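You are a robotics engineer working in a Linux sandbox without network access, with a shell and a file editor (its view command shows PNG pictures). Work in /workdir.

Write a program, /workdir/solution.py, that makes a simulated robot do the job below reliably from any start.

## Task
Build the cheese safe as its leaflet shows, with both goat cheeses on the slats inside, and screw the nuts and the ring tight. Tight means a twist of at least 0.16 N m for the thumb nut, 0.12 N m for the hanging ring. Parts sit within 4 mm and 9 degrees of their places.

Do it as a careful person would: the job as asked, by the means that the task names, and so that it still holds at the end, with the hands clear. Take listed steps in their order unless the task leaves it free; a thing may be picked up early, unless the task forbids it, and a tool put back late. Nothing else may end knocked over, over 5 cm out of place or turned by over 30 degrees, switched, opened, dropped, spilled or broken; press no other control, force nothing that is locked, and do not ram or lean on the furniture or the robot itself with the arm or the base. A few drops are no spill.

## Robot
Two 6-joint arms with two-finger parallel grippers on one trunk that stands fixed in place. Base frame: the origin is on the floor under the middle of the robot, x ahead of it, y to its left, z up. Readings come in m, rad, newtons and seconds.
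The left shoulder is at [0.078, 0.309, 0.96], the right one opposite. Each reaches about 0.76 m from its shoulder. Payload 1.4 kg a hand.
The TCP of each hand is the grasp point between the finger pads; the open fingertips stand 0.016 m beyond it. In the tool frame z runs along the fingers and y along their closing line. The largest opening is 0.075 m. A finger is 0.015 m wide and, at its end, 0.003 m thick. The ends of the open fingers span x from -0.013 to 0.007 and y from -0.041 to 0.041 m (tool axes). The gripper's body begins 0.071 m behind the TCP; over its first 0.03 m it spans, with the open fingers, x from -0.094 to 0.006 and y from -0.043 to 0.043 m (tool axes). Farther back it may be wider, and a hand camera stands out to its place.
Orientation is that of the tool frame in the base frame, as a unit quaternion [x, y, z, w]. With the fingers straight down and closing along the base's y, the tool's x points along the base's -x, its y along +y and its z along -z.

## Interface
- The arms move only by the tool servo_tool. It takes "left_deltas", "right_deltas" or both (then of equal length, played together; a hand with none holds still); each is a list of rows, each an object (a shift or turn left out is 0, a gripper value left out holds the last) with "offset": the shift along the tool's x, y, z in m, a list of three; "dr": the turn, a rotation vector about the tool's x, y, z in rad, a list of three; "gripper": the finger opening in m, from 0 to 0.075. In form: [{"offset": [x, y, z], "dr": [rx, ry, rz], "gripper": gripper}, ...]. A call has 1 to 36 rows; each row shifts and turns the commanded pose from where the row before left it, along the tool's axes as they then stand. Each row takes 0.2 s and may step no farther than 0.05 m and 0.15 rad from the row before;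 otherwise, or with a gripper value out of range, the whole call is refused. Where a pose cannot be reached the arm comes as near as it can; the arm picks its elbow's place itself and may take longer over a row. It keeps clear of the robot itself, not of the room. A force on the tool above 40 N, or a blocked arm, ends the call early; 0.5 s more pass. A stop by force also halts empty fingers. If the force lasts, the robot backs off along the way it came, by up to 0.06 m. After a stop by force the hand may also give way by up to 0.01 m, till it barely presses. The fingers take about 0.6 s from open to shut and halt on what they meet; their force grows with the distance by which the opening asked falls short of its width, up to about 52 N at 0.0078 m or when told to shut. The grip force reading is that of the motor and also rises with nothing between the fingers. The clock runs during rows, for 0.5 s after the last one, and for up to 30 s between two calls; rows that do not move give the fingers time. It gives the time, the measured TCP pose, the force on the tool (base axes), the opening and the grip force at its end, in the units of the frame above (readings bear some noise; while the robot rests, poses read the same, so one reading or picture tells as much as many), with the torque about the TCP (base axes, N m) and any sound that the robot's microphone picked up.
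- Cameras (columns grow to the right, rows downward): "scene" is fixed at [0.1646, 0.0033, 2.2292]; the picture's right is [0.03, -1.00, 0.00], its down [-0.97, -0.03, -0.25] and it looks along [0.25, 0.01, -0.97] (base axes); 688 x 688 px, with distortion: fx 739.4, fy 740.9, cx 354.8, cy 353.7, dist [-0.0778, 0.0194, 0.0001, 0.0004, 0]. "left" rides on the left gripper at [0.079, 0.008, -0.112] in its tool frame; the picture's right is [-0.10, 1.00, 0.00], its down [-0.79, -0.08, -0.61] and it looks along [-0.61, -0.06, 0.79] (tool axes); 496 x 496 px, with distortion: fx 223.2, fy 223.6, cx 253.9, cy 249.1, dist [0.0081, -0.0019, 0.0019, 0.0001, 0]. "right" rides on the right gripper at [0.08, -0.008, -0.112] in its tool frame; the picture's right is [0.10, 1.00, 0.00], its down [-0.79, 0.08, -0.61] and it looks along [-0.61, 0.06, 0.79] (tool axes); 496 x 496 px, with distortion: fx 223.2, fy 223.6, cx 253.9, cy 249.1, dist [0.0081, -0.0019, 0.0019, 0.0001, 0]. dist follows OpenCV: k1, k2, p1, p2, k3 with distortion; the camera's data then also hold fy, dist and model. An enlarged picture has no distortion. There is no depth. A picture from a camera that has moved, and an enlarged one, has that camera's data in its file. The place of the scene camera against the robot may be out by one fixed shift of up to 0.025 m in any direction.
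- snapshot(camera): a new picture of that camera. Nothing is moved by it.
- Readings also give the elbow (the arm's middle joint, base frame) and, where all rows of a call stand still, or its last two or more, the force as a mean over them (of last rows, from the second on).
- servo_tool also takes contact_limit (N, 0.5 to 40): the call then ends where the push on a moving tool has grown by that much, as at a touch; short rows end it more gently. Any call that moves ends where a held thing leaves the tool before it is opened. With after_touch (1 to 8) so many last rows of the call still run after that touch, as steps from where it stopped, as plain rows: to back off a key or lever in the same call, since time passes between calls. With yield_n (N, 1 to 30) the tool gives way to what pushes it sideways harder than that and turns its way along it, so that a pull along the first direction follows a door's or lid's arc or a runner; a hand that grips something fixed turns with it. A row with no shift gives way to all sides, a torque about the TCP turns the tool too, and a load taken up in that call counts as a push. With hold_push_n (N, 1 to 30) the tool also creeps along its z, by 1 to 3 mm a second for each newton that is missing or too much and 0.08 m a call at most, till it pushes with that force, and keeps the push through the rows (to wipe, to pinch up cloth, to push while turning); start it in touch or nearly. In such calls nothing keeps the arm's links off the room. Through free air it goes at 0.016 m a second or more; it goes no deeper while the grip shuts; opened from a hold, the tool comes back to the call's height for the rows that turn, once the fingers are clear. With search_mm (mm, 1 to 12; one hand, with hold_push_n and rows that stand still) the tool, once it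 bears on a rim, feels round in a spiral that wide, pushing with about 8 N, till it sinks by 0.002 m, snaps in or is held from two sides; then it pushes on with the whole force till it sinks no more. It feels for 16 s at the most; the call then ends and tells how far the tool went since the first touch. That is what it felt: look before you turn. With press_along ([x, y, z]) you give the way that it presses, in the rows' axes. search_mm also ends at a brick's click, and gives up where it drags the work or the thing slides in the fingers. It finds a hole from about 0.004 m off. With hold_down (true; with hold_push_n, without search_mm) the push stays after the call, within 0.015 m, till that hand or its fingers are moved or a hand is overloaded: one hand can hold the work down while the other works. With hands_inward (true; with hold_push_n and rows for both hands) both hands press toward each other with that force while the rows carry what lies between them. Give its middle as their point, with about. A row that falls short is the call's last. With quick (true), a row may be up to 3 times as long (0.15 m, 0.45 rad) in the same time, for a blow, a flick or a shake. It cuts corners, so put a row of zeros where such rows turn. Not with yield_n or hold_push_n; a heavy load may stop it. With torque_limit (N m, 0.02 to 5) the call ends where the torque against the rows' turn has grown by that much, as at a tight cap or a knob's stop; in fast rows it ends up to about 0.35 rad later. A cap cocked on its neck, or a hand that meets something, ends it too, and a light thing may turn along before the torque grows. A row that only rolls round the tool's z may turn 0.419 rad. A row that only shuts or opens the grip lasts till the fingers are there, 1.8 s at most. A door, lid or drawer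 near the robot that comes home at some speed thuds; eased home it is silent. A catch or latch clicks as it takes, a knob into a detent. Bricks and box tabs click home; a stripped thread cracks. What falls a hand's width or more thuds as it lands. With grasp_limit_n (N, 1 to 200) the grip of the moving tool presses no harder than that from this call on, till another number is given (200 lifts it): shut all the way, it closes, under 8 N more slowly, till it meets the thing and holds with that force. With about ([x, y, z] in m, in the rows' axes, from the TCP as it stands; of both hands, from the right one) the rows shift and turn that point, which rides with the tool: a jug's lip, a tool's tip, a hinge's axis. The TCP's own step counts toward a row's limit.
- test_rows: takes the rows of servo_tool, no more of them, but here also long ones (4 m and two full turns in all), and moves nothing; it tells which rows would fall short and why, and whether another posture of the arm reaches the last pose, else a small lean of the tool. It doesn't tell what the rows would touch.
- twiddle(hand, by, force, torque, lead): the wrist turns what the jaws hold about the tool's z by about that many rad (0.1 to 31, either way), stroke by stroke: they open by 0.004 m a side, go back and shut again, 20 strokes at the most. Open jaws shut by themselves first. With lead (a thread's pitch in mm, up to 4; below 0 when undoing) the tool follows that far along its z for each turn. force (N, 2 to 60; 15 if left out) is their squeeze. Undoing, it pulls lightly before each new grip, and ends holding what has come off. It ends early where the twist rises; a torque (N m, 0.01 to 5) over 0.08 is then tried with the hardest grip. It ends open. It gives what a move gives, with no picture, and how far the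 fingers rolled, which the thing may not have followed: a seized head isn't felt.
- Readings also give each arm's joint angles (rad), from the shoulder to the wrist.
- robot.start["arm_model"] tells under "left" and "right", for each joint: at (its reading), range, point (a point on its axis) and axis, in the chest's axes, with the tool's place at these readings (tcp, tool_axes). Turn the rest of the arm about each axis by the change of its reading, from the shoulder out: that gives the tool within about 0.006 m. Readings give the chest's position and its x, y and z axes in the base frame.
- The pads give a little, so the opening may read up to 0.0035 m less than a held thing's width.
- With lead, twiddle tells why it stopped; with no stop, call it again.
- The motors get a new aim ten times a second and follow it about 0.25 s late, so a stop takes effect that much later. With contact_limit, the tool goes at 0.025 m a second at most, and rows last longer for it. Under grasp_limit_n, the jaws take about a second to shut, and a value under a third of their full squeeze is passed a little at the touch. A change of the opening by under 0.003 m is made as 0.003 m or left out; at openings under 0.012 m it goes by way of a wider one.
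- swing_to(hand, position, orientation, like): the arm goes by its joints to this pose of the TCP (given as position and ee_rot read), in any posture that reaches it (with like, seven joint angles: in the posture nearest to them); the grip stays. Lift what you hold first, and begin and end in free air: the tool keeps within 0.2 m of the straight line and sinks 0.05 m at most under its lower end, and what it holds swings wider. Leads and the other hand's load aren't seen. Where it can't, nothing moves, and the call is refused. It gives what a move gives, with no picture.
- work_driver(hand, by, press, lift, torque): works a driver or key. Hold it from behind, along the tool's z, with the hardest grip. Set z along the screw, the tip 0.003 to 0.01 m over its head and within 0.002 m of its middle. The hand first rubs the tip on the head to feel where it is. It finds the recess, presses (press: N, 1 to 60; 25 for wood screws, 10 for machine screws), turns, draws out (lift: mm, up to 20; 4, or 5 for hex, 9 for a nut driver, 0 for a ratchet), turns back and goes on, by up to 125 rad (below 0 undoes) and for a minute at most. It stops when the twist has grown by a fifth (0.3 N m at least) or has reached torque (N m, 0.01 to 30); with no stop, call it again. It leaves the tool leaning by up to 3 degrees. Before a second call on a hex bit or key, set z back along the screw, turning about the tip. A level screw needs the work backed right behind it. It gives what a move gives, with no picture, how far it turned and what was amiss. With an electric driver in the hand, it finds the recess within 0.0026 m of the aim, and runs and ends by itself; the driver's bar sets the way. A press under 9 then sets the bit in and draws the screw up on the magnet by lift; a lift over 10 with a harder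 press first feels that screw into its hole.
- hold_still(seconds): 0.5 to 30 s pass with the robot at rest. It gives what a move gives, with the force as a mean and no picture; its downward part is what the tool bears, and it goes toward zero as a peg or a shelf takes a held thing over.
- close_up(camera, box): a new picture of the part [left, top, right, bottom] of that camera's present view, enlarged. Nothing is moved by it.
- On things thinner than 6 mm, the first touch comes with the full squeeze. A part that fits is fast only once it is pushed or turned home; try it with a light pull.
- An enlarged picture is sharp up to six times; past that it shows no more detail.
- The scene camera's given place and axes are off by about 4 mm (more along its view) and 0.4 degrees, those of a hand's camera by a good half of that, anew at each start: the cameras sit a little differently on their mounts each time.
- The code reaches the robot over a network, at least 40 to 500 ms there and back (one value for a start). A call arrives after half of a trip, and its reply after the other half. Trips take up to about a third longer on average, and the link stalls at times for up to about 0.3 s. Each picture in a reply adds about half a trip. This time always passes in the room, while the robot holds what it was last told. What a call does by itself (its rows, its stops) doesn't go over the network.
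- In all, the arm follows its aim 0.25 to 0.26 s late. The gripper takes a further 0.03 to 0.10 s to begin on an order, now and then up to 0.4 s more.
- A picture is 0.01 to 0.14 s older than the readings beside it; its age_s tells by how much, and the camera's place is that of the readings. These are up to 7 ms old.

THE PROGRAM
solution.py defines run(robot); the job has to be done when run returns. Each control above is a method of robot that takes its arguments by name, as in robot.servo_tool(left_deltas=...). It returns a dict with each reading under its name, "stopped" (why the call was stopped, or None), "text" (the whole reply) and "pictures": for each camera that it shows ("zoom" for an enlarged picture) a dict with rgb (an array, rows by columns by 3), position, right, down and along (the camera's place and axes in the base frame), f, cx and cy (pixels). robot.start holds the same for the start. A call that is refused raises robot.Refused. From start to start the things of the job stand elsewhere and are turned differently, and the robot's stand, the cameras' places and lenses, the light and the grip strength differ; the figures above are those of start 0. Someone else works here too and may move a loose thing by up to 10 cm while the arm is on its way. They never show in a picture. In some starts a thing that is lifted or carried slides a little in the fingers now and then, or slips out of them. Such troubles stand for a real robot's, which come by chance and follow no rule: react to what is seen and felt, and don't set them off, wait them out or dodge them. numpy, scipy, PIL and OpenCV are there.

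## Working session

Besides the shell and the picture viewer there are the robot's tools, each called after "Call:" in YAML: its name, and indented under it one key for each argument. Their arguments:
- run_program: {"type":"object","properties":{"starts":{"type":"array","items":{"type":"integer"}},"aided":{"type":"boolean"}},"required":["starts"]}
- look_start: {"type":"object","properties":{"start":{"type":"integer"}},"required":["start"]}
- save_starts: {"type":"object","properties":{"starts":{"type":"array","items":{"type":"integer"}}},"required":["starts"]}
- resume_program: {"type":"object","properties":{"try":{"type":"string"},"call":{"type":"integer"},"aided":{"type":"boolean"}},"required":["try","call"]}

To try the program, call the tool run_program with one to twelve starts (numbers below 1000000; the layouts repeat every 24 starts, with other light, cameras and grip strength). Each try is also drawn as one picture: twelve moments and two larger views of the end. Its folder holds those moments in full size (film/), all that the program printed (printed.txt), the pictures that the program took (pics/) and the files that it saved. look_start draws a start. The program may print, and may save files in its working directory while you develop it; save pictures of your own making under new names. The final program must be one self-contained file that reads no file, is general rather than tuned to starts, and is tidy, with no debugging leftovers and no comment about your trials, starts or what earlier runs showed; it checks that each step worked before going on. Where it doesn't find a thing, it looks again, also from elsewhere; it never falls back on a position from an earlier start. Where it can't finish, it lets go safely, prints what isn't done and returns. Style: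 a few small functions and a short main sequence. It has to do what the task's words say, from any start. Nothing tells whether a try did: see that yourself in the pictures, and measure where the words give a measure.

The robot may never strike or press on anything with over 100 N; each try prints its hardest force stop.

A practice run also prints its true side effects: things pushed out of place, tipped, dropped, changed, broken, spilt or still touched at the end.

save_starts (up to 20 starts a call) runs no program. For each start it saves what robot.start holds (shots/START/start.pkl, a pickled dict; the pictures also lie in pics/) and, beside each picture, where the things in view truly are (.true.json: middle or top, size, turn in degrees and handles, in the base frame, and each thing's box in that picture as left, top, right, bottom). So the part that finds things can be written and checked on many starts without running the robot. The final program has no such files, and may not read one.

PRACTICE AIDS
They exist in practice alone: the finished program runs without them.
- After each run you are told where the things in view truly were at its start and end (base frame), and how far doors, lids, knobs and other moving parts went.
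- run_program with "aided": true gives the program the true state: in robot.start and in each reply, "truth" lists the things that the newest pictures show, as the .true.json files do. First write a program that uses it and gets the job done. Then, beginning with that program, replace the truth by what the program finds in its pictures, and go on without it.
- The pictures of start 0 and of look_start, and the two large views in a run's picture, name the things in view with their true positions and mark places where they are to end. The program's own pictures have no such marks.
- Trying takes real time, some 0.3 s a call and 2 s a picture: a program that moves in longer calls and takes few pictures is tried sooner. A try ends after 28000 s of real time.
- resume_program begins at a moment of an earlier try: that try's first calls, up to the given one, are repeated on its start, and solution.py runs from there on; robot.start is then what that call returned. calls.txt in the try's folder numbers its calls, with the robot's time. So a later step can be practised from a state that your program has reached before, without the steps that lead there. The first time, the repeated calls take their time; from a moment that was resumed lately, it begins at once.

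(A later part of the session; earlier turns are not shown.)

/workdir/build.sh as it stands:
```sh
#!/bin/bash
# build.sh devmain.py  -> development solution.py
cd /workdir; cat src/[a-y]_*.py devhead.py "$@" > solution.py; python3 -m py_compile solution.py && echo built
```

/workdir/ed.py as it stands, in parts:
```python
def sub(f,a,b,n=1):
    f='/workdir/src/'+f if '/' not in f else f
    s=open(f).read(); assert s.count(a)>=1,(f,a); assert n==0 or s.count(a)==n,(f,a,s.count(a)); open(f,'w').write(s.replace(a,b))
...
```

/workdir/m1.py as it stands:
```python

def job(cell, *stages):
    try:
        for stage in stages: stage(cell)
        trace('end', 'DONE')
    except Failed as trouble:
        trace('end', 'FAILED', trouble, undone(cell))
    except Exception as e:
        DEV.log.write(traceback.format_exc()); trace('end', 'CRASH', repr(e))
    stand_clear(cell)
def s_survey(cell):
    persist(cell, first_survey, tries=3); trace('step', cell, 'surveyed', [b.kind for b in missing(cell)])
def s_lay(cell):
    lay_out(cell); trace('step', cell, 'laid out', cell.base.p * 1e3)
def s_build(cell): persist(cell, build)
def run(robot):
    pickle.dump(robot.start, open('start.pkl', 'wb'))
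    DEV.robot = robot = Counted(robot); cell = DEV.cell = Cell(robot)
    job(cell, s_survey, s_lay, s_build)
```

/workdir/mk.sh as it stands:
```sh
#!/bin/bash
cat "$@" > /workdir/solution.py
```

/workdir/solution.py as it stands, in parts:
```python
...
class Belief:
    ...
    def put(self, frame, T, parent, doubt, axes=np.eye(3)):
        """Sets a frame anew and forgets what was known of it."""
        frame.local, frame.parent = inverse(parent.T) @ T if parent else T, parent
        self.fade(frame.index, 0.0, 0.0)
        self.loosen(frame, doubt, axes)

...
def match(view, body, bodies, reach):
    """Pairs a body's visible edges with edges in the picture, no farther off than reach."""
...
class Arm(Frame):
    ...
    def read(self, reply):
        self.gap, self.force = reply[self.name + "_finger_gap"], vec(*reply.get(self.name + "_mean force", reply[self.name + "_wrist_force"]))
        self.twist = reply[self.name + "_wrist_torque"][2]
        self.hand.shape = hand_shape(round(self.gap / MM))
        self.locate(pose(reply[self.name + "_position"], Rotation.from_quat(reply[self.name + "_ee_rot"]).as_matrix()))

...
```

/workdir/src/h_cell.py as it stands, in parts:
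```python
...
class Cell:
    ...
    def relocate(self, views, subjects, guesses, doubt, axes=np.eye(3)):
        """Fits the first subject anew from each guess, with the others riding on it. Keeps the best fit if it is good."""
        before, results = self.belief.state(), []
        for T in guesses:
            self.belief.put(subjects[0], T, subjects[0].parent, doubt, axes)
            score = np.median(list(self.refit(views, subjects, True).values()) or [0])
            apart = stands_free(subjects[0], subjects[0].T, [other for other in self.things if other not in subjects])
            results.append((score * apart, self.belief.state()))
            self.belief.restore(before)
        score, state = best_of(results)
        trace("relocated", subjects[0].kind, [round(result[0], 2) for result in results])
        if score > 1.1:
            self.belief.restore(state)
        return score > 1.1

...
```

```bash
cd /workdir; sed -n 150,200p runs/023_start24/log.txt | cut -c1-200; echo; sed -n 60,80p runs/023_start47/log.txt | cut -c1-200; cat dbg.sh
```

```text
103 t238 r158 look r post 1.62
103 t238 r158 line up [-0.2 -0.2  1.3  0.1 -0.4  0.2]
104 t240 r159 sent r2 F[-1  1  1] g35.3 
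105 t242 r159 sent r6 F[ 3 -1 -2] g35.3 
107 t242 r161 look r+s post 0.24
107 t242 r162 look r+s post 0.93
107 t242 r162 look r+s post 0.56
107 t242 r163 look r+s post 0.49
107 t242 r163 look r+s post 0.83
107 t242 r164 look r+s post 0.27
107 t242 r164 look r+s post 0.43
107 t242 r165 look r+s post 0.39
107 t242 r165 look r+s post 0.84
107 t242 r166 look r+s post 0.47
107 t242 r166 look r+s post 0.42
107 t242 r167 look r+s post 0.62
107 t242 r167 look r+s post 0.45
107 t242 r168 look r+s post 0.85
107 t242 r168 look r+s post 0.56
107 t242 r168 relocated post [np.float64(0.24), np.float64(0.93), np.float64(0.56), np.float64(0.49), np.float64(0.83), np.float64(0.27), np.float64(0.43), np.float64(0.39), np.float64(0.84), np.float
107 t242 r168 trouble Failed('the post is not seen in the hand')
108 t252 r171 sent l1 F[0 0 0] g34.2 
109 t254 r172 sent l5 F[ 0  0 -1] g34.2 
110 t256 r173 sent r5 F[ 1  0 -1] g35.3 
112 t256 r175 look r+s post 0.89
112 t256 r175 look r+s post 0.83
112 t256 r176 look r+s post 0.73
112 t256 r176 look r+s post 0.60
112 t256 r177 look r+s post 0.62
112 t256 r177 look r+s post 0.50
112 t256 r178 look r+s post 0.57
112 t256 r178 look r+s post 0.58
112 t256 r179 look r+s post 0.80
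112 t256 r179 look r+s post 0.32
112 t256 r180 look r+s post 0.49
112 t256 r180 look r+s post 0.58
112 t256 r181 look r+s post 0.46
112 t256 r181 look r+s post 0.75
112 t256 r182 look r+s post 0.40
112 t256 r182 relocated post [np.float64(0.89), np.float64(0.83), np.float64(0.73), np.float64(0.6), np.float64(0.62), np.float64(0.5), np.float64(0.57), np.float64(0.58), np.float64(0.8), np.float64(
112 t256 r182 trouble Failed('the post is not seen in the hand')
113 t267 r185 sent r6 F[ 1  0 -2] g35.3 
115 t267 r187 look r+s post 1.41
115 t267 r188 look r+s post 0.84
115 t267 r189 look r+s post 1.30
115 t267 r189 look r+s post 0.44
115 t267 r190 look r+s post 0.51
115 t267 r190 look r+s post 0.65
115 t267 r190 look r+s post 1.08
115 t267 r191 look r+s post 0.77
115 t267 r191 look r+s post 0.76

36 t78 r74 sent r29 F[-1  0  1] g75.0 
37 t78 r76 look r roof 1.73 base 1.65 cheese 1.48 cheese 1.78 slat 1.45 slat -1.00 slat -1.00 slat 1.76
38 t78 r78 confirm nut 0.97
38 t78 r78 find nut 0.34
39 t78 r79 confirm nut 0.44
39 t78 r79 find nut 0.27
40 t78 r80 confirm nut 0
40 t78 r80 find nut 0.25
41 t85 r81 sent r10 F[2 0 1] g75.0 
42 t85 r83 look r roof -1.00 base 1.51 rack 1.53 post 1.82 post 1.69 post 1.83 post 1.69 cheese 1.31
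43 t85 r84 confirm nut 0
43 t85 r84 find nut 0.29
44 t85 r85 confirm nut 0
44 t85 r85 find nut 0.28
45 t91 r86 sent r12 F[-3 -4 -2] g75.0 
46 t91 r87 look r roof 1.87 base 1.49 cheese 1.71 slat 1.52 slat -1.00 slat -1.00 slat 1.78 nut -1.00
47 t91 r90 confirm nut 1.12
47 t91 r90 find nut 0.31
48 t102 r92 sent r33 F[-1 -1  0] g75.0 
48 t102 r92 step first_survey ['slat']
48 t102 r92 step surveyed []
#!/bin/bash
# dbg.sh run cols n1 n2 ... -> tmp/a.png from overlay jpgs
cd /workdir; python3 - "$@" <<'P'
import sys,cv2,numpy as np,glob
run,cols=sys.argv[1],int(sys.argv[2]); T=[]
for n in sys.argv[3:]:
    r=run
    if ':' in n: r,n=n.split(':')
    im=cv2.imread(f'runs/{r}/dbg/{int(n.rstrip("w")):04d}{"w"*n.endswith("w")}.jpg')
    for k in range(im.shape[1]//496):
        t=im[:,k*496:k*496+496].copy(); cv2.putText(t,n,(5,22),0,.7,(0,255,255),2); T.append(t)
T+=[T[0]*0]*(-len(T)%cols)
cv2.imwrite('tmp/a.png',np.vstack([np.hstack(T[i:i+cols]) for i in range(0,len(T),cols)]))
P
```

```bash
cd /workdir; ./dbg.sh 023_start24 3 103 107 112 115 47 ; ./dbg.sh 023_start24 3 103 107 112 023_start47:46; sed -n 200,250p runs/023_start24/log.txt | cut -c1-160
```

```text
115 t267 r191 look r+s post 0.76
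115 t267 r192 look r+s post 1.01
115 t267 r192 look r+s post 0.75
115 t267 r192 look r+s post 0.67
115 t267 r193 look r+s post 0.81
115 t267 r193 look r+s post 0.75
115 t267 r194 look r+s post 1.04
115 t267 r194 relocated post [np.float64(1.41), np.float64(0.84), np.float64(1.3), np.float64(0.44), np.float64(0.51), np.float64(0.65), np.float64(1.08), np.fl
116 t280 r198 sent l28 F[-1  0 -1] g34.2 
117 t282 r199 sent r3 F[ 0  0 -1] g35.3 
118 t282 r200 look s base 1.56
119 t282 r202 look s roof 1.83
120 t282 r203 look s post 1.81
121 t282 r204 look s post 1.88
122 t282 r204 look s cheese 1.75
122 t282 r205 look s cheese 1.72
123 t282 r206 look s cheese -1.00
124 t282 r207 look s slat 1.58
124 t282 r207 look s slat 1.55
125 t282 r208 look s slat 1.74
126 t282 r209 look s slat 1.69
127 t282 r210 look s slat 1.71
128 t282 r211 look s nut 1.55
128 t282 r212 look s nut 1.60
129 t282 r213 look s nut 1.45
129 t282 r213 look s nut 1.63
129 t282 r213 shifted nut
130 t282 r215 look s nut 1.58
130 t282 r215 look s nut 1.60
131 t282 r216 look s nut 1.61
132 t282 r217 look s ring 1.77
133 t282 r218 look s post 1.84
134 t282 r219 look s panel 1.53
134 t282 r219 look s panel 1.68
134 t282 r219 shifted panel
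135 t282 r221 look s panel 1.74
135 t282 r221 look s panel 1.75
136 t282 r222 look s panel 1.79
136 t282 r222 look s panel 1.79
137 t282 r224 look s panel 1.75
137 t282 r224 look s panel 1.74
137 t282 r224 held leg post right 4.4 False
138 t307 r227 sent r26 F[0 0 0] g35.3 
140 t307 r229 look r+s post 1.87
140 t307 r229 look r+s post 1.04
141 t311 r231 sent r6 F[-5 -6  2] g35.3 
142 t313 r231 sent r1 F[0 0 0] g47.3 
143 t314 r232 sent r4 F[ 1  2 -2] g47.3 
144 t314 r233 look r post 1.75
144 t314 r233 look r post 1.74
144 t314 r234 step fetch_awkward ['slat'][ WARN:0@0.027] global loadsave.cpp:275 findDecoder imread_('runs/023_start24/dbg/0047.jpg'): can't open/read file: check file path/integrity
Traceback (most recent call last):
  File "<stdin>", line 7, in <module>
AttributeError: 'NoneType' object has no attribute 'shape'
```

View /workdir/tmp/a.png

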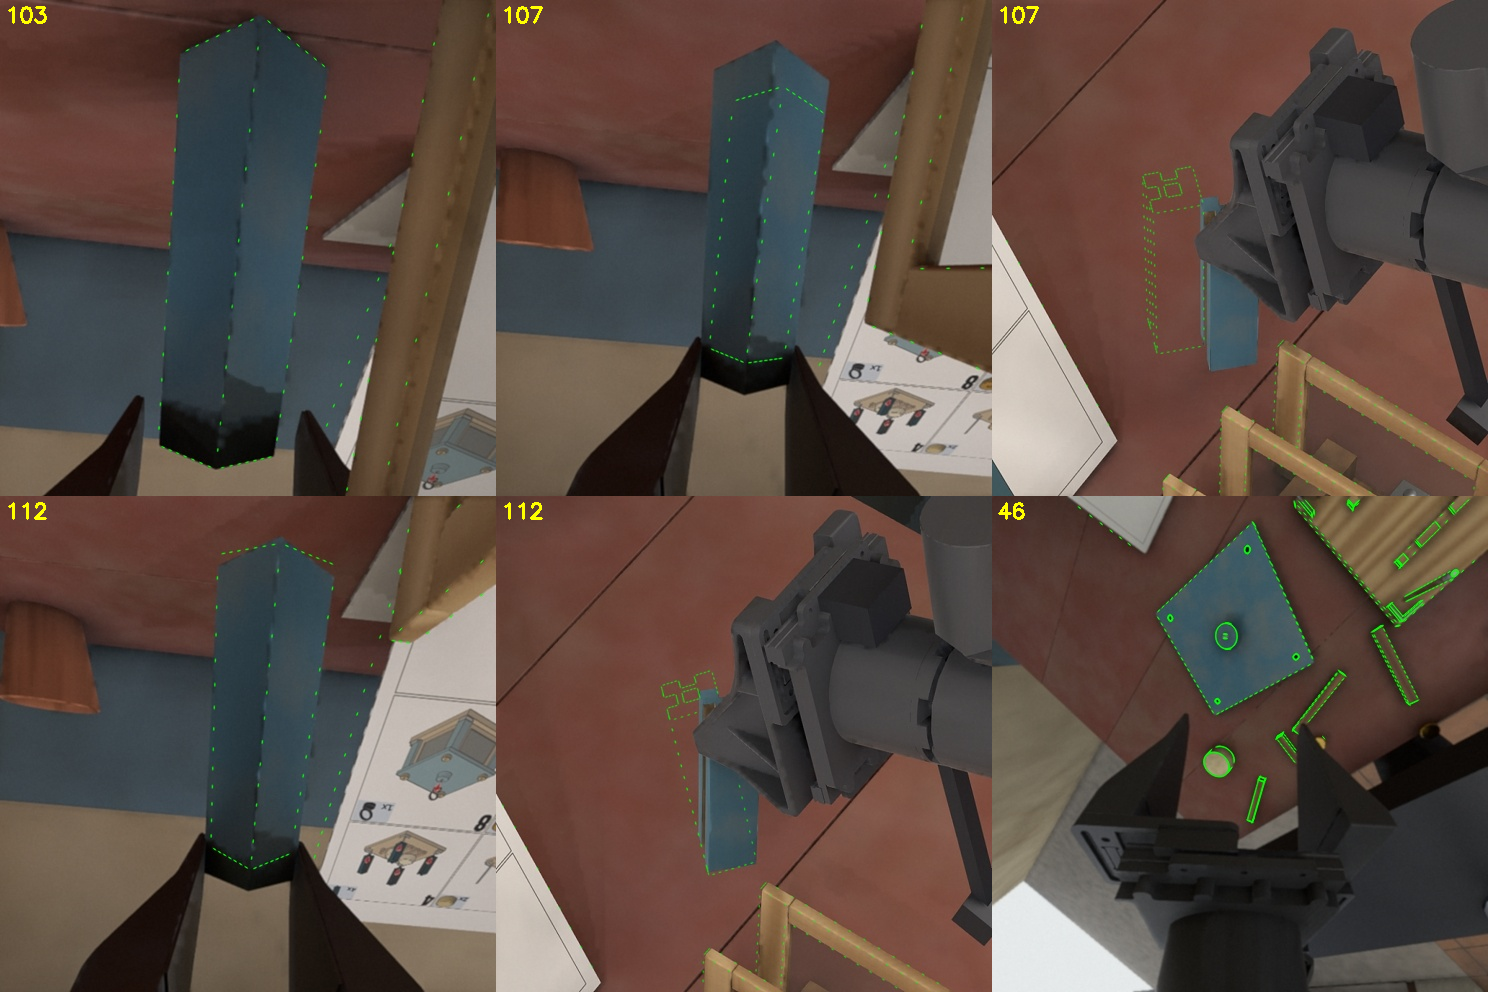

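```bash
cd /workdir; cat ed.py; python3 - <<'P'
from ed import *
sub('src/h_cell.py', """        for T in guesses:
            self.belief.put(subjects[0], T, subjects[0].parent, doubt, axes)""", """        for T, share in itertools.product(guesses, (1, 0.25)):
            self.belief.put(subjects[0], T, subjects[0].parent, share * doubt, axes)""")
P
cat > strip.py <<'P'
"""src/*.py -> final solution.py, without the trace lines."""
import glob, re, sys, ast
text = ''
for f in sorted(glob.glob('/workdir/src/[a-z]_*.py')):
    text += open(f).read().strip('\n') + '\n\n\n'
lines = [l for l in text.split('\n') if not re.match(r'\s*(if not cell.upset: )?trace\(', l)]
text = re.sub(r'\n{4,}', '\n\n\n', '\n'.join(lines)).rstrip('\n') + '\n'
assert 'trace' not in text
ast.parse(text)
open(sys.argv[1] if len(sys.argv) > 1 else '/workdir/solution.py', 'w').write(text)
print(len(text.split('\n')), 'lines')
P
python3 strip.py tmp/final.py; python3 -m pyflakes tmp/final.py 2>&1 | head; ./build.sh m1.py
```

```text
def sub(f,a,b,n=1):
    f='/workdir/src/'+f if '/' not in f else f
    s=open(f).read(); assert s.count(a)>=1,(f,a); assert n==0 or s.count(a)==n,(f,a,s.count(a)); open(f,'w').write(s.replace(a,b))
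def redef(f,name,new):
    """replace top-level def/class `name`"""
    import ast
    f='/workdir/src/'+f; s=open(f).read(); L=s.split('\n'); nodes=ast.parse(s).body
    for part in name.split('.'):
        node=[n for n in nodes if getattr(n,'name',None)==part][0]; nodes=node.body
    a=min([node.lineno]+[d.lineno for d in node.decorator_list])-1
    open(f,'w').write('\n'.join(L[:a]+new.strip('\n').split('\n')+L[node.end_lineno:]))
2326 lines
python3.13: No module named pyflakes
built
```

Call:
run_program:
  starts: [48,55,57,60]

```text
start 48: the program ran to its end; ended at 1144 s after 652 calls; force stops 0; side effects: none; picture: runs/024_start48/film.png
truly, at the start (base frame, m): grooved post middle [0.51, -0.37, 0.79], turned -33.0 degrees; gauze panel middle [0.67, -0.245, 0.793], turned 0.0 degrees; oak slat middle [0.539, 0.501, 0.746], turned 73.0 degrees; grooved post middle [0.504, -0.221, 0.79], turned 21.0 degrees; gauze panel middle [0.67, -0.295, 0.793], turned 0.0 degrees; oak slat middle [0.429, 0.35, 0.746], turned -65.0 degrees; grooved post middle [0.792, -0.421, 0.79], turned -42.0 degrees; gauze panel middle [0.67, -0.345, 0.793], turned 0.0 degrees; oak slat middle [0.46, 0.291, 0.746], turned -92.0 degrees; grooved post middle [0.525, -0.469, 0.79], turned -130.0 degrees; gauze panel middle [0.67, -0.395, 0.793], turned 0.0 degrees; oak slat middle [0.452, 0.261, 0.746], turned -89.0 degrees; small goat cheese middle [0.45, 0.192, 0.757], turned -99.0 degrees; small goat cheese middle [0.459, -0.006, 0.757], turned 61.0 degrees; cheese safe roof middle [0.695, 0.301, 0.758], turned 111.0 degrees; thumb nut middle [0.518, 0.098, 0.747], turned -15.0 degrees
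truly, at the end (base frame, m): grooved post middle [0.386, -0.13, 0.81], turned 0.0 degrees; gauze panel middle [0.67, -0.245, 0.793], turned 0.0 degrees; oak slat middle [0.464, -0.069, 0.772], turned 90.0 degrees; grooved post middle [0.543, -0.13, 0.81], turned 88.0 degrees; gauze panel middle [0.464, -0.129, 0.809], turned 1.0 degrees; oak slat middle [0.465, -0.035, 0.772], turned -90.0 degrees; grooved post middle [0.385, 0.025, 0.81], turned -93.0 degrees; gauze panel middle [0.46, 0.325, 0.743], turned 24.0 degrees; oak slat middle [0.466, -0.101, 0.772], turned -89.0 degrees; grooved post middle [0.541, 0.026, 0.81], turned -178.0 degrees; gauze panel middle [0.543, -0.053, 0.809], turned 91.0 degrees; oak slat middle [0.464, -0.002, 0.772], turned -90.0 degrees; small goat cheese middle [0.464, -0.018, 0.795], turned 122.0 degrees; small goat cheese middle [0.464, -0.086, 0.795], turned 53.0 degrees; cheese safe roof middle [0.695, 0.301, 0.758], turned 111.0 degrees; thumb nut middle [0.518, 0.098, 0.747], turned -15.0 degrees
501 t888 r620 trouble Failed('the panel is not in its seat')
601 t1019 r738 trouble Failed('the panel does not go in')
604 t1022 r752 trouble Failed('the panel is not seen in the hand')
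607 t1034 r766 trouble Failed('the panel is not seen in the hand')
610 t1045 r782 trouble Failed('the panel is not seen in the hand')
613 t1057 r798 trouble Failed('the panel is not seen in the hand')
628 t1086 r829 trouble Failed('no place for the panel')
642 t1097 r844 end FAILED no place for the panel ['panel', 'roof', 'nut', 'ring']

start 55: the program ran to its end; ended at 2490 s after 1222 calls; force stops 0; side effects: none; picture: runs/024_start55/film.png
truly, at the start (base frame, m): grooved post middle [0.434, -0.206, 0.79], turned 81.0 degrees; gauze panel middle [0.62, -0.345, 0.793], turned 0.0 degrees; oak slat middle [0.432, 0.048, 0.746], turned 111.0 degrees; grooved post middle [0.4, -0.268, 0.79], turned 101.0 degrees; gauze panel middle [0.62, -0.395, 0.793], turned 0.0 degrees; oak slat middle [0.483, 0.361, 0.746], turned 91.0 degrees; grooved post middle [0.374, -0.521, 0.79], turned -94.0 degrees; gauze panel middle [0.62, -0.445, 0.793], turned 0.0 degrees; oak slat middle [0.561, 0.163, 0.746], turned 19.0 degrees; grooved post middle [0.693, -0.555, 0.79], turned 158.0 degrees; gauze panel middle [0.62, -0.495, 0.793], turned 0.0 degrees; oak slat middle [0.425, 0.173, 0.746], turned -109.0 degrees; small goat cheese middle [0.4, 0.261, 0.757], turned -49.0 degrees; small goat cheese middle [0.41, -0.047, 0.757], turned -177.0 degrees; cheese safe roof middle [0.741, 0.18, 0.758], turned -82.0 degrees; thumb nut middle [0.347, -0.05, 0.747], turned 133.0 degrees
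truly, at the end (base frame, m): grooved post middle [0.491, -0.233, 0.81], turned 86.0 degrees; gauze panel middle [0.415, -0.228, 0.809], turned -4.0 degrees; oak slat middle [0.418, -0.167, 0.772], turned 86.0 degrees; grooved post middle [0.503, -0.078, 0.81], turned 175.0 degrees; gauze panel middle [0.497, -0.157, 0.809], turned 86.0 degrees; oak slat middle [0.422, -0.133, 0.772], turned 86.0 degrees; gauze panel middle [0.425, -0.073, 0.809], turned -4.0 degrees; oak slat middle [0.417, -0.2, 0.772], turned 86.0 degrees; grooved post middle [0.348, -0.066, 0.81], turned -96.0 degrees; gauze panel middle [0.342, -0.144, 0.809], turned 86.0 degrees; oak slat middle [0.424, -0.1, 0.772], turned -94.0 degrees; small goat cheese middle [0.417, -0.184, 0.795], turned -71.0 degrees; small goat cheese middle [0.421, -0.119, 0.795], turned 18.0 degrees; cheese safe roof middle [0.419, -0.148, 0.878], turned -94.0 degrees; thumb nut middle [0.503, -0.077, 0.879], turned -30.0 degrees; thumb nut middle [0.336, -0.221, 0.879], turned -72.0 degrees
350 t603 r443 trouble Failed('the post does not go in')
1221 t2484 r1820 end DONE

start 57: the program ran to its end; ended at 546 s after 455 calls; force stops 0; side effects: none; picture: runs/024_start57/film.png
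truly, at the start (base frame, m): grooved post middle [0.5, -0.369, 0.79], turned 24.0 degrees; gauze panel middle [0.62, -0.295, 0.793], turned 0.0 degrees; oak slat middle [0.515, 0.329, 0.746], turned -82.0 degrees; grooved post middle [0.454, -0.436, 0.79], turned 146.0 degrees; gauze panel middle [0.62, -0.345, 0.793], turned 0.0 degrees; oak slat middle [0.451, 0.24, 0.746], turned -101.0 degrees; grooved post middle [0.494, 0.035, 0.79], turned 174.0 degrees; gauze panel middle [0.62, -0.395, 0.793], turned 0.0 degrees; oak slat middle [0.419, 0.395, 0.746], turned -114.0 degrees; grooved post middle [0.501, -0.523, 0.79], turned -98.0 degrees; gauze panel middle [0.62, -0.445, 0.793], turned 0.0 degrees; oak slat middle [0.445, 0.195, 0.746], turned -91.0 degrees; small goat cheese middle [0.486, 0.12, 0.757], turned 158.0 degrees; small goat cheese middle [0.527, -0.246, 0.757], turned 179.0 degrees; cheese safe roof middle [0.651, 0.176, 0.758], turned 176.0 degrees; thumb nut middle [0.368, -0.229, 0.747], turned -116.0 degrees
truly, at the end (base frame, m): grooved post middle [0.5, -0.369, 0.79], turned 24.0 degrees; gauze panel middle [0.62, -0.295, 0.793], turned 0.0 degrees; oak slat middle [0.515, 0.329, 0.746], turned -82.0 degrees; grooved post middle [0.454, -0.436, 0.79], turned 146.0 degrees; gauze panel middle [0.62, -0.345, 0.793], turned 0.0 degrees; oak slat middle [0.451, 0.24, 0.746], turned -101.0 degrees; grooved post middle [0.382, 0.329, 0.79], turned -151.0 degrees; gauze panel middle [0.62, -0.39, 0.793], turned 0.0 degrees; oak slat middle [0.419, 0.395, 0.746], turned -114.0 degrees; grooved post middle [0.501, -0.523, 0.79], turned -98.0 degrees; gauze panel middle [0.62, -0.442, 0.794], turned 0.0 degrees; oak slat middle [0.615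, -0.591, 0.746], turned -73.0 degrees; small goat cheese middle [0.424, 0.503, 0.757], turned 56.0 degrees; small goat cheese middle [0.527, -0.246, 0.757], turned 179.0 degrees; cheese safe roof middle [0.651, 0.176, 0.758], turned 176.0 degrees; thumb nut middle [0.368, -0.229, 0.747], turned -116.0 degrees
75 t137 r111 trouble Failed('no way to get at a nut')
102 t158 r145 trouble Failed('no way to get at a nut')
123 t158 r171 trouble Failed('no way to get at a nut')
176 t252 r229 trouble Failed('the nut is not where it should be')
283 t379 r343 trouble ValueError('setting an array element with a sequence. The requested array has an inhomogeneous shape after 1
307 t396 r370 trouble Failed('no way to get at a slat')
331 t410 r394 trouble Failed('no way to get at a slat')
446 t504 r527 end CRASH RuntimeError('dev abort')

start 60: the program ran to its end; ended at 2787 s after 1162 calls; force stops 0; side effects: none; picture: runs/024_start60/film.png
truly, at the start (base frame, m): grooved post middle [0.459, -0.305, 0.79], turned -50.0 degrees; gauze panel middle [0.62, -0.145, 0.793], turned 0.0 degrees; oak slat middle [0.408, 0.379, 0.746], turned 90.0 degrees; grooved post middle [0.519, -0.398, 0.79], turned -110.0 degrees; gauze panel middle [0.62, -0.195, 0.793], turned 0.0 degrees; oak slat middle [0.485, 0.573, 0.746], turned -74.0 degrees; grooved post middle [0.625, -0.083, 0.79], turned 38.0 degrees; gauze panel middle [0.62, -0.245, 0.793], turned 0.0 degrees; oak slat middle [0.462, 0.231, 0.746], turned -13.0 degrees; grooved post middle [0.574, -0.394, 0.79], turned -83.0 degrees; gauze panel middle [0.62, -0.295, 0.793], turned 0.0 degrees; oak slat middle [0.417, 0.34, 0.746], turned -97.0 degrees; small goat cheese middle [0.374, 0.251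, 0.757], turned 112.0 degrees; small goat cheese middle [0.351, 0.113, 0.757], turned -10.0 degrees; cheese safe roof middle [0.627, 0.364, 0.758], turned -73.0 degrees; thumb nut middle [0.415, 0.113, 0.747], turned -140.0 degrees
truly, at the end (base frame, m): grooved post middle [0.494, -0.029, 0.81], turned 87.0 degrees; oak slat middle [0.418, 0.0, 0.772], turned 88.0 degrees; grooved post middle [0.338, -0.024, 0.81], turned -2.0 degrees; gauze panel middle [0.34, 0.053, 0.809], turned 88.0 degrees; oak slat middle [0.419, 0.1, 0.772], turned -92.0 degrees; gauze panel middle [0.414, -0.027, 0.809], turned -2.0 degrees; oak slat middle [0.419, 0.033, 0.772], turned -92.0 degrees; grooved post middle [0.344, 0.132, 0.81], turned -92.0 degrees; gauze panel middle [0.496, 0.047, 0.809], turned 88.0 degrees; oak slat middle [0.42, 0.067, 0.772], turned -92.0 degrees; small goat cheese middle [0.419, 0.085, 0.795], turned 47.0 degrees; small goat cheese middle [0.417, 0.018, 0.795], turned -27.0 degrees; cheese safe roof middle [0.419, 0.051, 0.878], turned -92.0 degrees; thumb nut middle [0.5, 0.126, 0.879], turned 2.0 degrees; thumb nut middle [0.495, -0.03, 0.879], turned -51.0 degrees; thumb nut middle [0.344, 0.131, 0.879], turned 91.0 degrees
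1161 t2781 r1868 end DONE
```

```bash
cd /workdir; grep -n -E "trouble|step " runs/024_start48/log.txt | cut -c1-140 | tail -40; grep -n "^47[0-9] \|^48[0-9] \|^49[0-9] \|^50[0-9] " runs/024_start48/log.txt | cut -c1-170
```

```text
55:36 t76 r62 step first_survey ['slat']
56:36 t76 r62 step surveyed []
81:53 t112 r82 step bring_base ['slat']
104:69 t145 r101 step bring_base ['slat']
132:91 t181 r125 step bring_base ['slat']
133:91 t181 r125 step bring_base ['slat']
188:110 t229 r169 step fetch_awkward ['slat']
189:110 t229 r170 step fetch_awkward ['slat']
190:110 t229 r170 step laid out [466.8 -49.9 740.1]
221:132 t271 r198 step build ['slat']
250:155 t309 r221 step build ['slat']
280:178 t352 r249 step build ['slat']
315:206 t398 r282 step build ['cheese']
347:228 t443 r309 step build ['cheese']
374:247 t481 r331 step build ['post']
417:281 t540 r370 step build ['post']
439:297 t571 r388 step build ['post']
481:332 t632 r425 step build ['post']
518:363 t674 r458 step build ['post']
559:398 t731 r503 step build ['panel']
604:432 t777 r538 step build ['panel']
649:468 t833 r577 step build ['panel']
694:501 t888 r620 trouble Failed('the panel is not in its seat')
805:601 t1019 r738 trouble Failed('the panel does not go in')
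818:604 t1022 r752 trouble Failed('the panel is not seen in the hand')
831:607 t1034 r766 trouble Failed('the panel is not seen in the hand')
844:610 t1045 r782 trouble Failed('the panel is not seen in the hand')
857:613 t1057 r798 trouble Failed('the panel is not seen in the hand')
882:628 t1086 r829 trouble Failed('no place for the panel')
906:642 t1097 r844 trouble Failed('no place for the panel')
652:470 t837 r578 look r panel 1.57
653:470 t837 r578 look r panel 1.55
654:470 t837 r578 line up [ 2.3  2.5  1.9 -0.4  0.6 -0.7]
655:471 t839 r579 sent r5 F[0 0 1] g21.3 
656:472 t839 r579 look r panel 1.44
657:472 t839 r580 look r panel 1.55
658:472 t839 r580 shifted panel
659:472 t839 r580 line up [ 1.2  0.3  0.  -0.2 -0.1 -0.4]
660:473 t841 r580 sent r2 F[0 0 1] g5.1 
661:474 t843 r581 sent r6 F[ 0  0 -2] g5.1 
662:475 t849 r585 sent l28 F[-1  2  1] g37.0 
663:476 t854 r587 sent r20 F[0 0 0] g5.1 
664:477 t861 r590 sent l29 F[0 0 0] g37.0 
665:479 t861 r592 look r+l panel 1.65 base 1.45
666:479 t861 r593 look r+l panel 1.65 base 1.45
667:479 t861 r593 line up [ 2.5 -0.5  4.2  0.6  0.1 -1.1]
668:480 t864 r594 sent r3 F[1 2 0] g5.1 
669:482 t864 r596 look r+l panel 1.66 base 1.38
670:482 t864 r596 line up [ 3.6  0.7  3.1  0.3 -0.  -0.2]
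671:483 t867 r597 sent r3 F[-2 -2 -1] g5.1 
672:485 t867 r598 look r+l panel 1.63 base 1.38
673:485 t867 r598 line up [ 1.7  0.3  1.3  0.1  0.2 -0. ]
674:486 t869 r599 sent r3 F[-1 -1 -1] g5.1 
675:488 t869 r601 look r+l panel 1.67 base 1.36
676:488 t869 r601 line up [ 1.7  0.3  1.2  0.1  0.2 -0.1]
677:489 t872 r602 sent r3 F[-3 -3 -1] g5.1 
678:490 t876 r604 sent r16 F[-1  0  0] g5.1 
679:492 t876 r606 look r+l panel 1.64 base 1.38
680:492 t876 r606 lowered panel 0.094 [ 1.  -0.3 -0.2  0.2  0.1 -0.2] [-0.6 -0.3 -0. ]
681:493 t879 r608 sent r8 F[-2 -2  0] g5.1 
682:495 t879 r610 look r+l panel 1.64 base 1.24
683:495 t879 r611 look r+l panel 1.66 base 1.20
684:495 t879 r611 lowered panel 0.05 [ 0.2 -1.9  0.3  0.2  0.4 -0.4] [-1.9 -2.1  0.2]
685:496 t884 r615 sent r8 F[0 0 2] g5.1 
686:498 t884 r617 look r+l panel 1.65 base 1.23
687:498 t884 r617 lowered panel -0.001 [ 1.  -2.2  1.  -0.1  0.2 -0.8] [-0.2  0.2  2. ]
688:499 t886 r618 sent r1 F[-2 -2  1] g17.3 
689:500 t888 r619 sent r4 F[ 0  0 -2] g17.3 
690:501 t888 r620 look r panel 1.43 base 1.17
691:501 t888 r620 look r panel 1.55 base 1.17
692:501 t888 r620 shifted panel
693:501 t888 r620 seated panel [15.1 -1.9  0.4 -0.   0.4  0.1]
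694:501 t888 r620 trouble Failed('the panel is not in its seat')
695:502 t890 r621 sent r1 F[ 0 -1 -1] g29.3 
696:503 t892 r621 sent r5 F[ 0 -1 -1] g29.3 
697:504 t898 r623 sent l29 F[ 0  0 -2] g37.0 
698:505 t906 r625 sent r34 F[-1 -2  1] g29.3 
699:506 t906 r627 look s base 1.39 post 1.71 post 1.40 post 1.52 post 1.53 cheese 1.69 cheese 1.59 slat 1.67
700:507 t906 r628 look s roof 1.81
701:508 t906 r628 look s nut 1.77
702:509 t906 r629 look s nut 1.55
```

View /workdir/runs/024_start48/film.png

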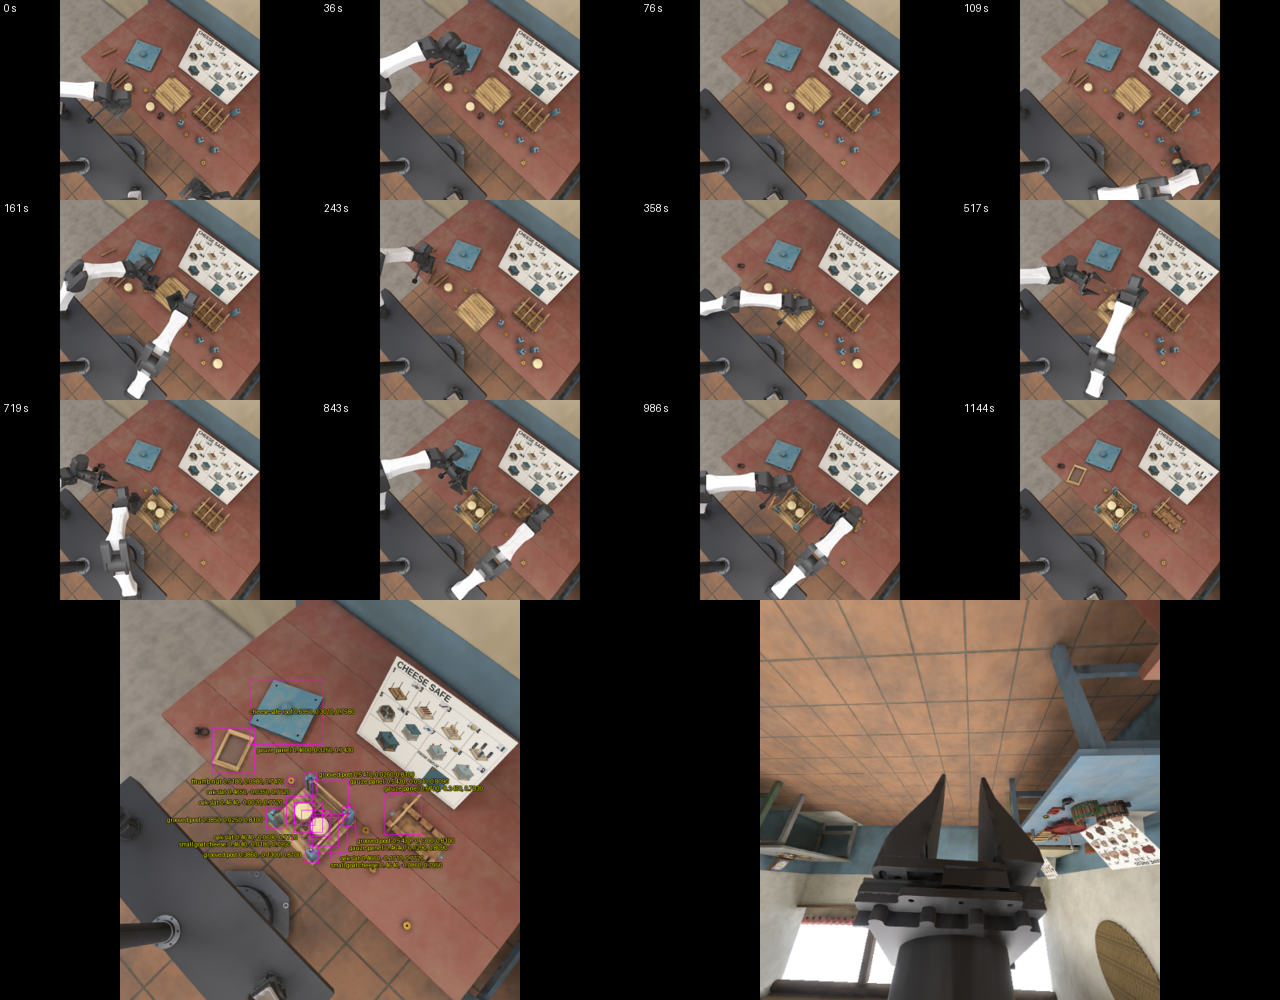

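```bash
cd /workdir; sed -n 703,906p runs/024_start48/log.txt | cut -c1-150 | grep -v "look s nut\|look s ring"
```

```text
510 t906 r631 shifted nut
513 t906 r634 look s panel 1.82
514 t906 r635 look s panel 1.46
515 t906 r636 look s panel 1.67
516 t906 r637 look s panel 1.64
516 t906 r638 look s panel 1.64
516 t906 r638 leg panel left True 0.2 pitch 30 30
517 t919 r640 sent l31 F[-3  1  0] g21.1 
518 t919 r641 look l panel 1.56
518 t919 r641 line up [ 0.4  1.2  2.5 -0.4 -0.3 -0.1]
519 t921 r642 sent l5 F[ 0 -1  1] g21.1 
520 t921 r643 look l panel 1.69
520 t921 r643 line up [ 1.5 -0.4  1.1  0.1  0.   0.1]
521 t923 r644 sent l3 F[ 1 -1  1] g21.1 
522 t923 r644 look l panel 1.67
522 t923 r644 line up [ 1.2 -0.6  1.   0.1 -0.   0.1]
523 t925 r645 sent l2 F[1 0 1] g5.1 
524 t927 r646 sent l9 F[-2  2 -1] g5.1 
525 t929 r647 sent l3 F[ 3 -2  1] g5.1 
526 t934 r650 sent r24 F[-5  2 -1] g29.3 
528 t934 r652 look l+r panel 1.37 base 1.27
528 t934 r653 look l+r panel 1.35 base 1.28
528 t934 r653 line up [-0.2 -1.6  1.9 -0.7 -0.4  0. ]
529 t938 r654 sent l3 F[ 3 -1  6] g5.1 
531 t938 r656 look l+r panel 1.06 base 1.33
531 t938 r658 look l+r panel 1.09 base 1.30
531 t938 r658 line up [-12.8  -0.8  -7.   -0.    2.6  -0.1]
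532 t942 r660 sent l3 F[0 2 5] g5.1 
534 t942 r662 look l+r panel 1.04 base 1.26
534 t942 r662 line up [-13.2  -0.7  -6.2   0.    2.7  -0.1]
535 t944 r663 sent l3 F[-1  3  4] g5.1 
537 t944 r665 look l+r panel 1.05 base 1.20
537 t944 r665 line up [-13.1  -0.5  -5.5  -0.    2.8  -0. ]
538 t947 r666 sent l3 F[-1  2  4] g5.1 
539 t951 r669 sent l16 F[1 3 4] g5.1 
541 t951 r671 look l+r panel 1.04 base 1.19
541 t951 r671 lowered panel 0.094 [20.4 -0.2  5.8  0.2 -3.6  0.1] [0.6 2.7 4.2]
542 t954 r672 sent l4 F[ 0  0 -1] g5.1 
544 t954 r674 look l+r panel 1.00 base 1.17
544 t954 r674 line up [ 1.9 -0.1  4.8 -0.4 -0.4 -0.1]
545 t956 r675 sent l3 F[-3  3 -2] g5.1 
547 t956 r677 look l+r panel 0.97 base 1.19
547 t956 r677 line up [ 2.3  0.8  1.5 -0.2 -0.5 -0. ]
548 t959 r678 sent l3 F[-3  2 -2] g5.1 
550 t959 r679 look l+r panel 0.96 base 1.18
550 t959 r679 line up [ 2.1  0.9  0.8 -0.1 -0.5 -0. ]
551 t961 r680 sent l3 F[ 0  0 -1] g5.1 
552 t965 r682 sent l16 F[1 0 2] g5.1 
554 t965 r684 look l+r panel 1.02 base 1.19
554 t965 r684 lowered panel 0.094 [ 2.2  0.4  1.5 -0.2 -0.5 -0.1] [ 0.8 -0.3  2.3]
555 t969 r686 sent l8 F[5 2 6] g5.3 
557 t969 r689 look l+r panel 1.00 base 1.17
557 t969 r689 lowered panel 0.05 [29.8 -0.7 12.8 -0.8 -5.7  0.7] [4.8 1.9 5.9]
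558 t972 r690 sent l4 F[-2  2  0] g5.1 
560 t972 r692 look l+r panel 0.98 base 1.22
560 t972 r692 line up [ 3.7 -0.1  3.  -0.1 -0.8  0.9]
561 t974 r693 sent l3 F[ 1 -1  0] g5.1 
563 t974 r695 look l+r panel 0.95 base 1.20
563 t974 r695 line up [ 3.6  0.8  3.3  0.2 -0.8  0.4]
564 t977 r695 sent l3 F[-3  2 -1] g5.1 
566 t977 r697 look l+r panel 0.98 base 1.19
566 t977 r697 line up [ 1.6  0.6  0.6  0.  -0.4  0.3]
567 t979 r698 sent l3 F[-2  2 -1] g5.1 
568 t983 r700 sent l16 F[ 5 -2  5] g5.1 
570 t983 r702 look l+r panel 0.99 base 1.10
570 t983 r702 lowered panel 0.05 [14.6 -4.3  8.  -1.4 -2.5  1.4] [ 4.9 -1.8  4.6]
571 t986 r703 sent l4 F[ 0  0 -1] g5.1 
573 t986 r706 look l+r panel 0.97 base 1.16
573 t986 r706 line up [ 1.8 -1.6  4.1 -0.5 -0.1 -0. ]
574 t988 r707 sent l3 F[-2  2 -1] g5.1 
576 t988 r709 look l+r panel 0.99 base 1.19
576 t988 r709 line up [ 0.5 -0.5 -0.2 -0.3  0.1  0.1]
577 t994 r711 sent l16 F[ 3 -1  4] g5.1 
579 t994 r714 look l+r panel 0.98 base 1.07
579 t994 r714 lowered panel 0.05 [14.7 -4.8  8.6 -1.3 -2.7  0.8] [ 3.3 -1.3  3.9]
580 t997 r715 sent l4 F[-2  2 -2] g5.1 
582 t997 r717 look l+r panel 1.00 base 1.19
582 t997 r717 line up [ 2.  -1.5  1.8 -0.4 -0.  -0. ]
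583 t1000 r718 sent l3 F[-3  3 -2] g5.1 
585 t1000 r720 look l+r panel 1.00 base 1.20
585 t1000 r720 line up [ 0.7 -0.4  0.1 -0.3  0.1  0.1]
586 t1004 r722 sent l16 F[ 5 -2  4] g5.1 
588 t1004 r724 look l+r panel 1.00 base 1.13
588 t1004 r724 lowered panel 0.05 [16.7 -4.7  8.4 -1.1 -1.9  0.8] [ 5.2 -2.5  4.2]
589 t1007 r726 sent l4 F[ 1  0 -1] g5.1 
591 t1007 r728 look l+r panel 1.02 base 1.20
591 t1007 r728 line up [ 3.  -0.5  4.9 -0.6 -0.8  0.2]
592 t1010 r729 sent l3 F[ 0  0 -1] g5.1 
594 t1010 r731 look l+r panel 1.01 base 1.23
594 t1010 r731 line up [ 2.4 -0.2  2.2 -0.3 -0.5  0.3]
595 t1012 r731 sent l3 F[-1  0 -1] g5.1 
597 t1012 r733 look l+r panel 0.99 base 1.19
597 t1012 r733 line up [ 1.6  0.3  0.3 -0.1 -0.3  0.5]
598 t1015 r734 sent l3 F[0 0 0] g5.1 
599 t1019 r736 sent l16 F[2 0 3] g5.1 
601 t1019 r738 look l+r panel 1.00 base 1.12
601 t1019 r738 lowered panel 0.05 [18.8 -4.4  9.3 -1.2 -2.3  0.8] [1.6 0.5 2.6]
601 t1019 r738 trouble Failed('the panel does not go in')
602 t1022 r740 sent l6 F[-3  2 -1] g5.1 
604 t1022 r742 look l+s panel 0.94
604 t1022 r743 look l+s panel 0.95
604 t1022 r744 look l+s panel 0.95
604 t1022 r745 look l+s panel 0.94
604 t1022 r747 look l+s panel 0.99
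604 t1022 r748 look l+s panel 0.96
604 t1022 r749 look l+s panel 1.08
604 t1022 r750 look l+s panel 1.05
604 t1022 r751 look l+s panel 0.93
604 t1022 r752 look l+s panel 0.78
604 t1022 r752 relocated panel [np.float64(0.94), np.float64(0.95), np.float64(0.95), np.float64(0.94), np.float64(0.99), np.float64(0.96), np.float64
604 t1022 r752 trouble Failed('the panel is not seen in the hand')
605 t1034 r755 sent l3 F[-4  3 -2] g5.1 
607 t1034 r758 look l+s panel 0.92
607 t1034 r759 look l+s panel 0.92
607 t1034 r760 look l+s panel 0.95
607 t1034 r761 look l+s panel 0.96
607 t1034 r762 look l+s panel 0.93
607 t1034 r763 look l+s panel 0.94
607 t1034 r764 look l+s panel 0.94
607 t1034 r765 look l+s panel 0.97
607 t1034 r766 look l+s panel 1.08
607 t1034 r766 look l+s panel 0.76
607 t1034 r766 relocated panel [np.float64(0.92), np.float64(0.92), np.float64(0.95), np.float64(0.96), np.float64(0.93), np.float64(0.94), np.float64
607 t1034 r766 trouble Failed('the panel is not seen in the hand')
608 t1045 r770 sent l3 F[-4  4 -2] g5.1 
610 t1045 r773 look l+s panel 0.92
610 t1045 r774 look l+s panel 0.90
610 t1045 r775 look l+s panel 0.90
610 t1045 r776 look l+s panel 0.92
610 t1045 r777 look l+s panel 0.96
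610 t1045 r778 look l+s panel 0.93
610 t1045 r779 look l+s panel 1.07
610 t1045 r780 look l+s panel 0.94
610 t1045 r781 look l+s panel 1.05
610 t1045 r782 look l+s panel 0.78
610 t1045 r782 relocated panel [np.float64(0.92), np.float64(0.9), np.float64(0.9), np.float64(0.92), np.float64(0.96), np.float64(0.93), np.float64(1
610 t1045 r782 trouble Failed('the panel is not seen in the hand')
611 t1057 r786 sent l3 F[-4  3 -2] g5.1 
613 t1057 r789 look l+s panel 0.91
613 t1057 r790 look l+s panel 0.90
613 t1057 r791 look l+s panel 0.91
613 t1057 r792 look l+s panel 0.92
613 t1057 r793 look l+s panel 0.94
613 t1057 r794 look l+s panel 0.89
613 t1057 r795 look l+s panel 0.89
613 t1057 r796 look l+s panel 0.96
613 t1057 r797 look l+s panel 0.76
613 t1057 r798 look l+s panel 0.74
613 t1057 r798 relocated panel [np.float64(0.91), np.float64(0.9), np.float64(0.91), np.float64(0.92), np.float64(0.94), np.float64(0.89), np.float64(
613 t1057 r798 trouble Failed('the panel is not seen in the hand')
614 t1068 r802 sent l3 F[-3  2 -2] g5.1 
616 t1068 r804 look l+s panel 0.89
616 t1068 r805 look l+s panel 0.87
616 t1068 r806 look l+s panel 0.91
616 t1068 r807 look l+s panel 0.93
616 t1068 r808 look l+s panel 0.95
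616 t1068 r809 look l+s panel 0.93
616 t1068 r810 look l+s panel 1.14
616 t1068 r811 look l+s panel 0.92
616 t1068 r811 look l+s panel 0.92
616 t1068 r812 look l+s panel 0.75
616 t1068 r812 relocated panel [np.float64(0.89), np.float64(0.87), np.float64(0.91), np.float64(0.93), np.float64(0.95), np.float64(0.93), np.float64
617 t1081 r816 sent l13 F[-1  0 -2] g5.1 
618 t1086 r818 sent r24 F[-1 -2  2] g29.3 
619 t1086 r820 look s base 1.40 post 1.75 post 1.13 post 1.56 post 1.60 cheese 1.70 cheese 1.61 slat 1.67
620 t1086 r821 look s roof 1.80
626 t1086 r827 look s panel 1.83
627 t1086 r828 look s panel 1.71
628 t1086 r829 look s panel 1.66
628 t1086 r829 trouble Failed('no place for the panel')
629 t1093 r830 sent l8 F[5 1 2] g5.1 
631 t1093 r831 look l+s panel 0.85
631 t1093 r831 look l+s panel 0.91
631 t1093 r832 look l+s panel 1.63
631 t1093 r832 look l+s panel 1.56
631 t1093 r832 look l+s panel 0.60
631 t1093 r832 look l+s panel 0.62
631 t1093 r833 look l+s panel 0.86
631 t1093 r833 look l+s panel 0.94
631 t1093 r833 look l+s panel 0.60
631 t1093 r833 look l+s panel 0.62
631 t1093 r833 relocated panel [np.float64(0.85), np.float64(0.91), np.float64(1.63), np.float64(1.56), np.float64(0.6), np.float64(0.62), np.float64(
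632 t1097 r834 sent l3 F[-3  0 -2] g5.1 
633 t1097 r836 look s base 1.39 post 1.74 post 1.14 post 1.56 post 1.64 cheese 1.70 cheese 1.62 slat 1.72
634 t1097 r837 look s roof 1.80
640 t1097 r842 look s panel 1.84
641 t1097 r843 look s panel 1.71
642 t1097 r844 look s panel 1.65
642 t1097 r844 trouble Failed('no place for the panel')
```

```bash
cd /workdir; ls runs/024_start48/dbg | grep jpg | tr '\n' ' ' | tail -c 900
```

```text
0455.jpg 0459.jpg 0462.jpg 0465.jpg 0465w.jpg 0468.jpg 0470.jpg 0470w.jpg 0472.jpg 0472w.jpg 0479.jpg 0479w.jpg 0482.jpg 0485.jpg 0488.jpg 0492.jpg 0495.jpg 0495w.jpg 0498.jpg 0501.jpg 0501w.jpg 0506.jpg 0507.jpg 0508.jpg 0509.jpg 0510.jpg 0510w.jpg 0511.jpg 0511w.jpg 0512.jpg 0513.jpg 0514.jpg 0515.jpg 0516.jpg 0516w.jpg 0518.jpg 0520.jpg 0522.jpg 0528.jpg 0528w.jpg 0531.jpg 0531w.jpg 0534.jpg 0537.jpg 0541.jpg 0544.jpg 0547.jpg 0550.jpg 0554.jpg 0557.jpg 0560.jpg 0563.jpg 0566.jpg 0570.jpg 0573.jpg 0576.jpg 0579.jpg 0582.jpg 0585.jpg 0588.jpg 0591.jpg 0594.jpg 0597.jpg 0601.jpg 0604.jpg 0604w.jpg 0607.jpg 0607w.jpg 0610.jpg 0610w.jpg 0613.jpg 0613w.jpg 0616.jpg 0616w.jpg 0619.jpg 0620.jpg 0621.jpg 0622.jpg 0623.jpg 0624.jpg 0625.jpg 0626.jpg 0627.jpg 0628.jpg 0631.jpg 0631w.jpg 0633.jpg 0634.jpg 0635.jpg 0636.jpg 0637.jpg 0638.jpg 0639.jpg 0640.jpg 0641.jpg 0642.jpg 0645.jpg 0645w.jpg 
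```

```bash
cd /workdir; ./dbg.sh 024_start48 4 498 501 501w 515 522 528 531 557
```

```text
(no output)
```

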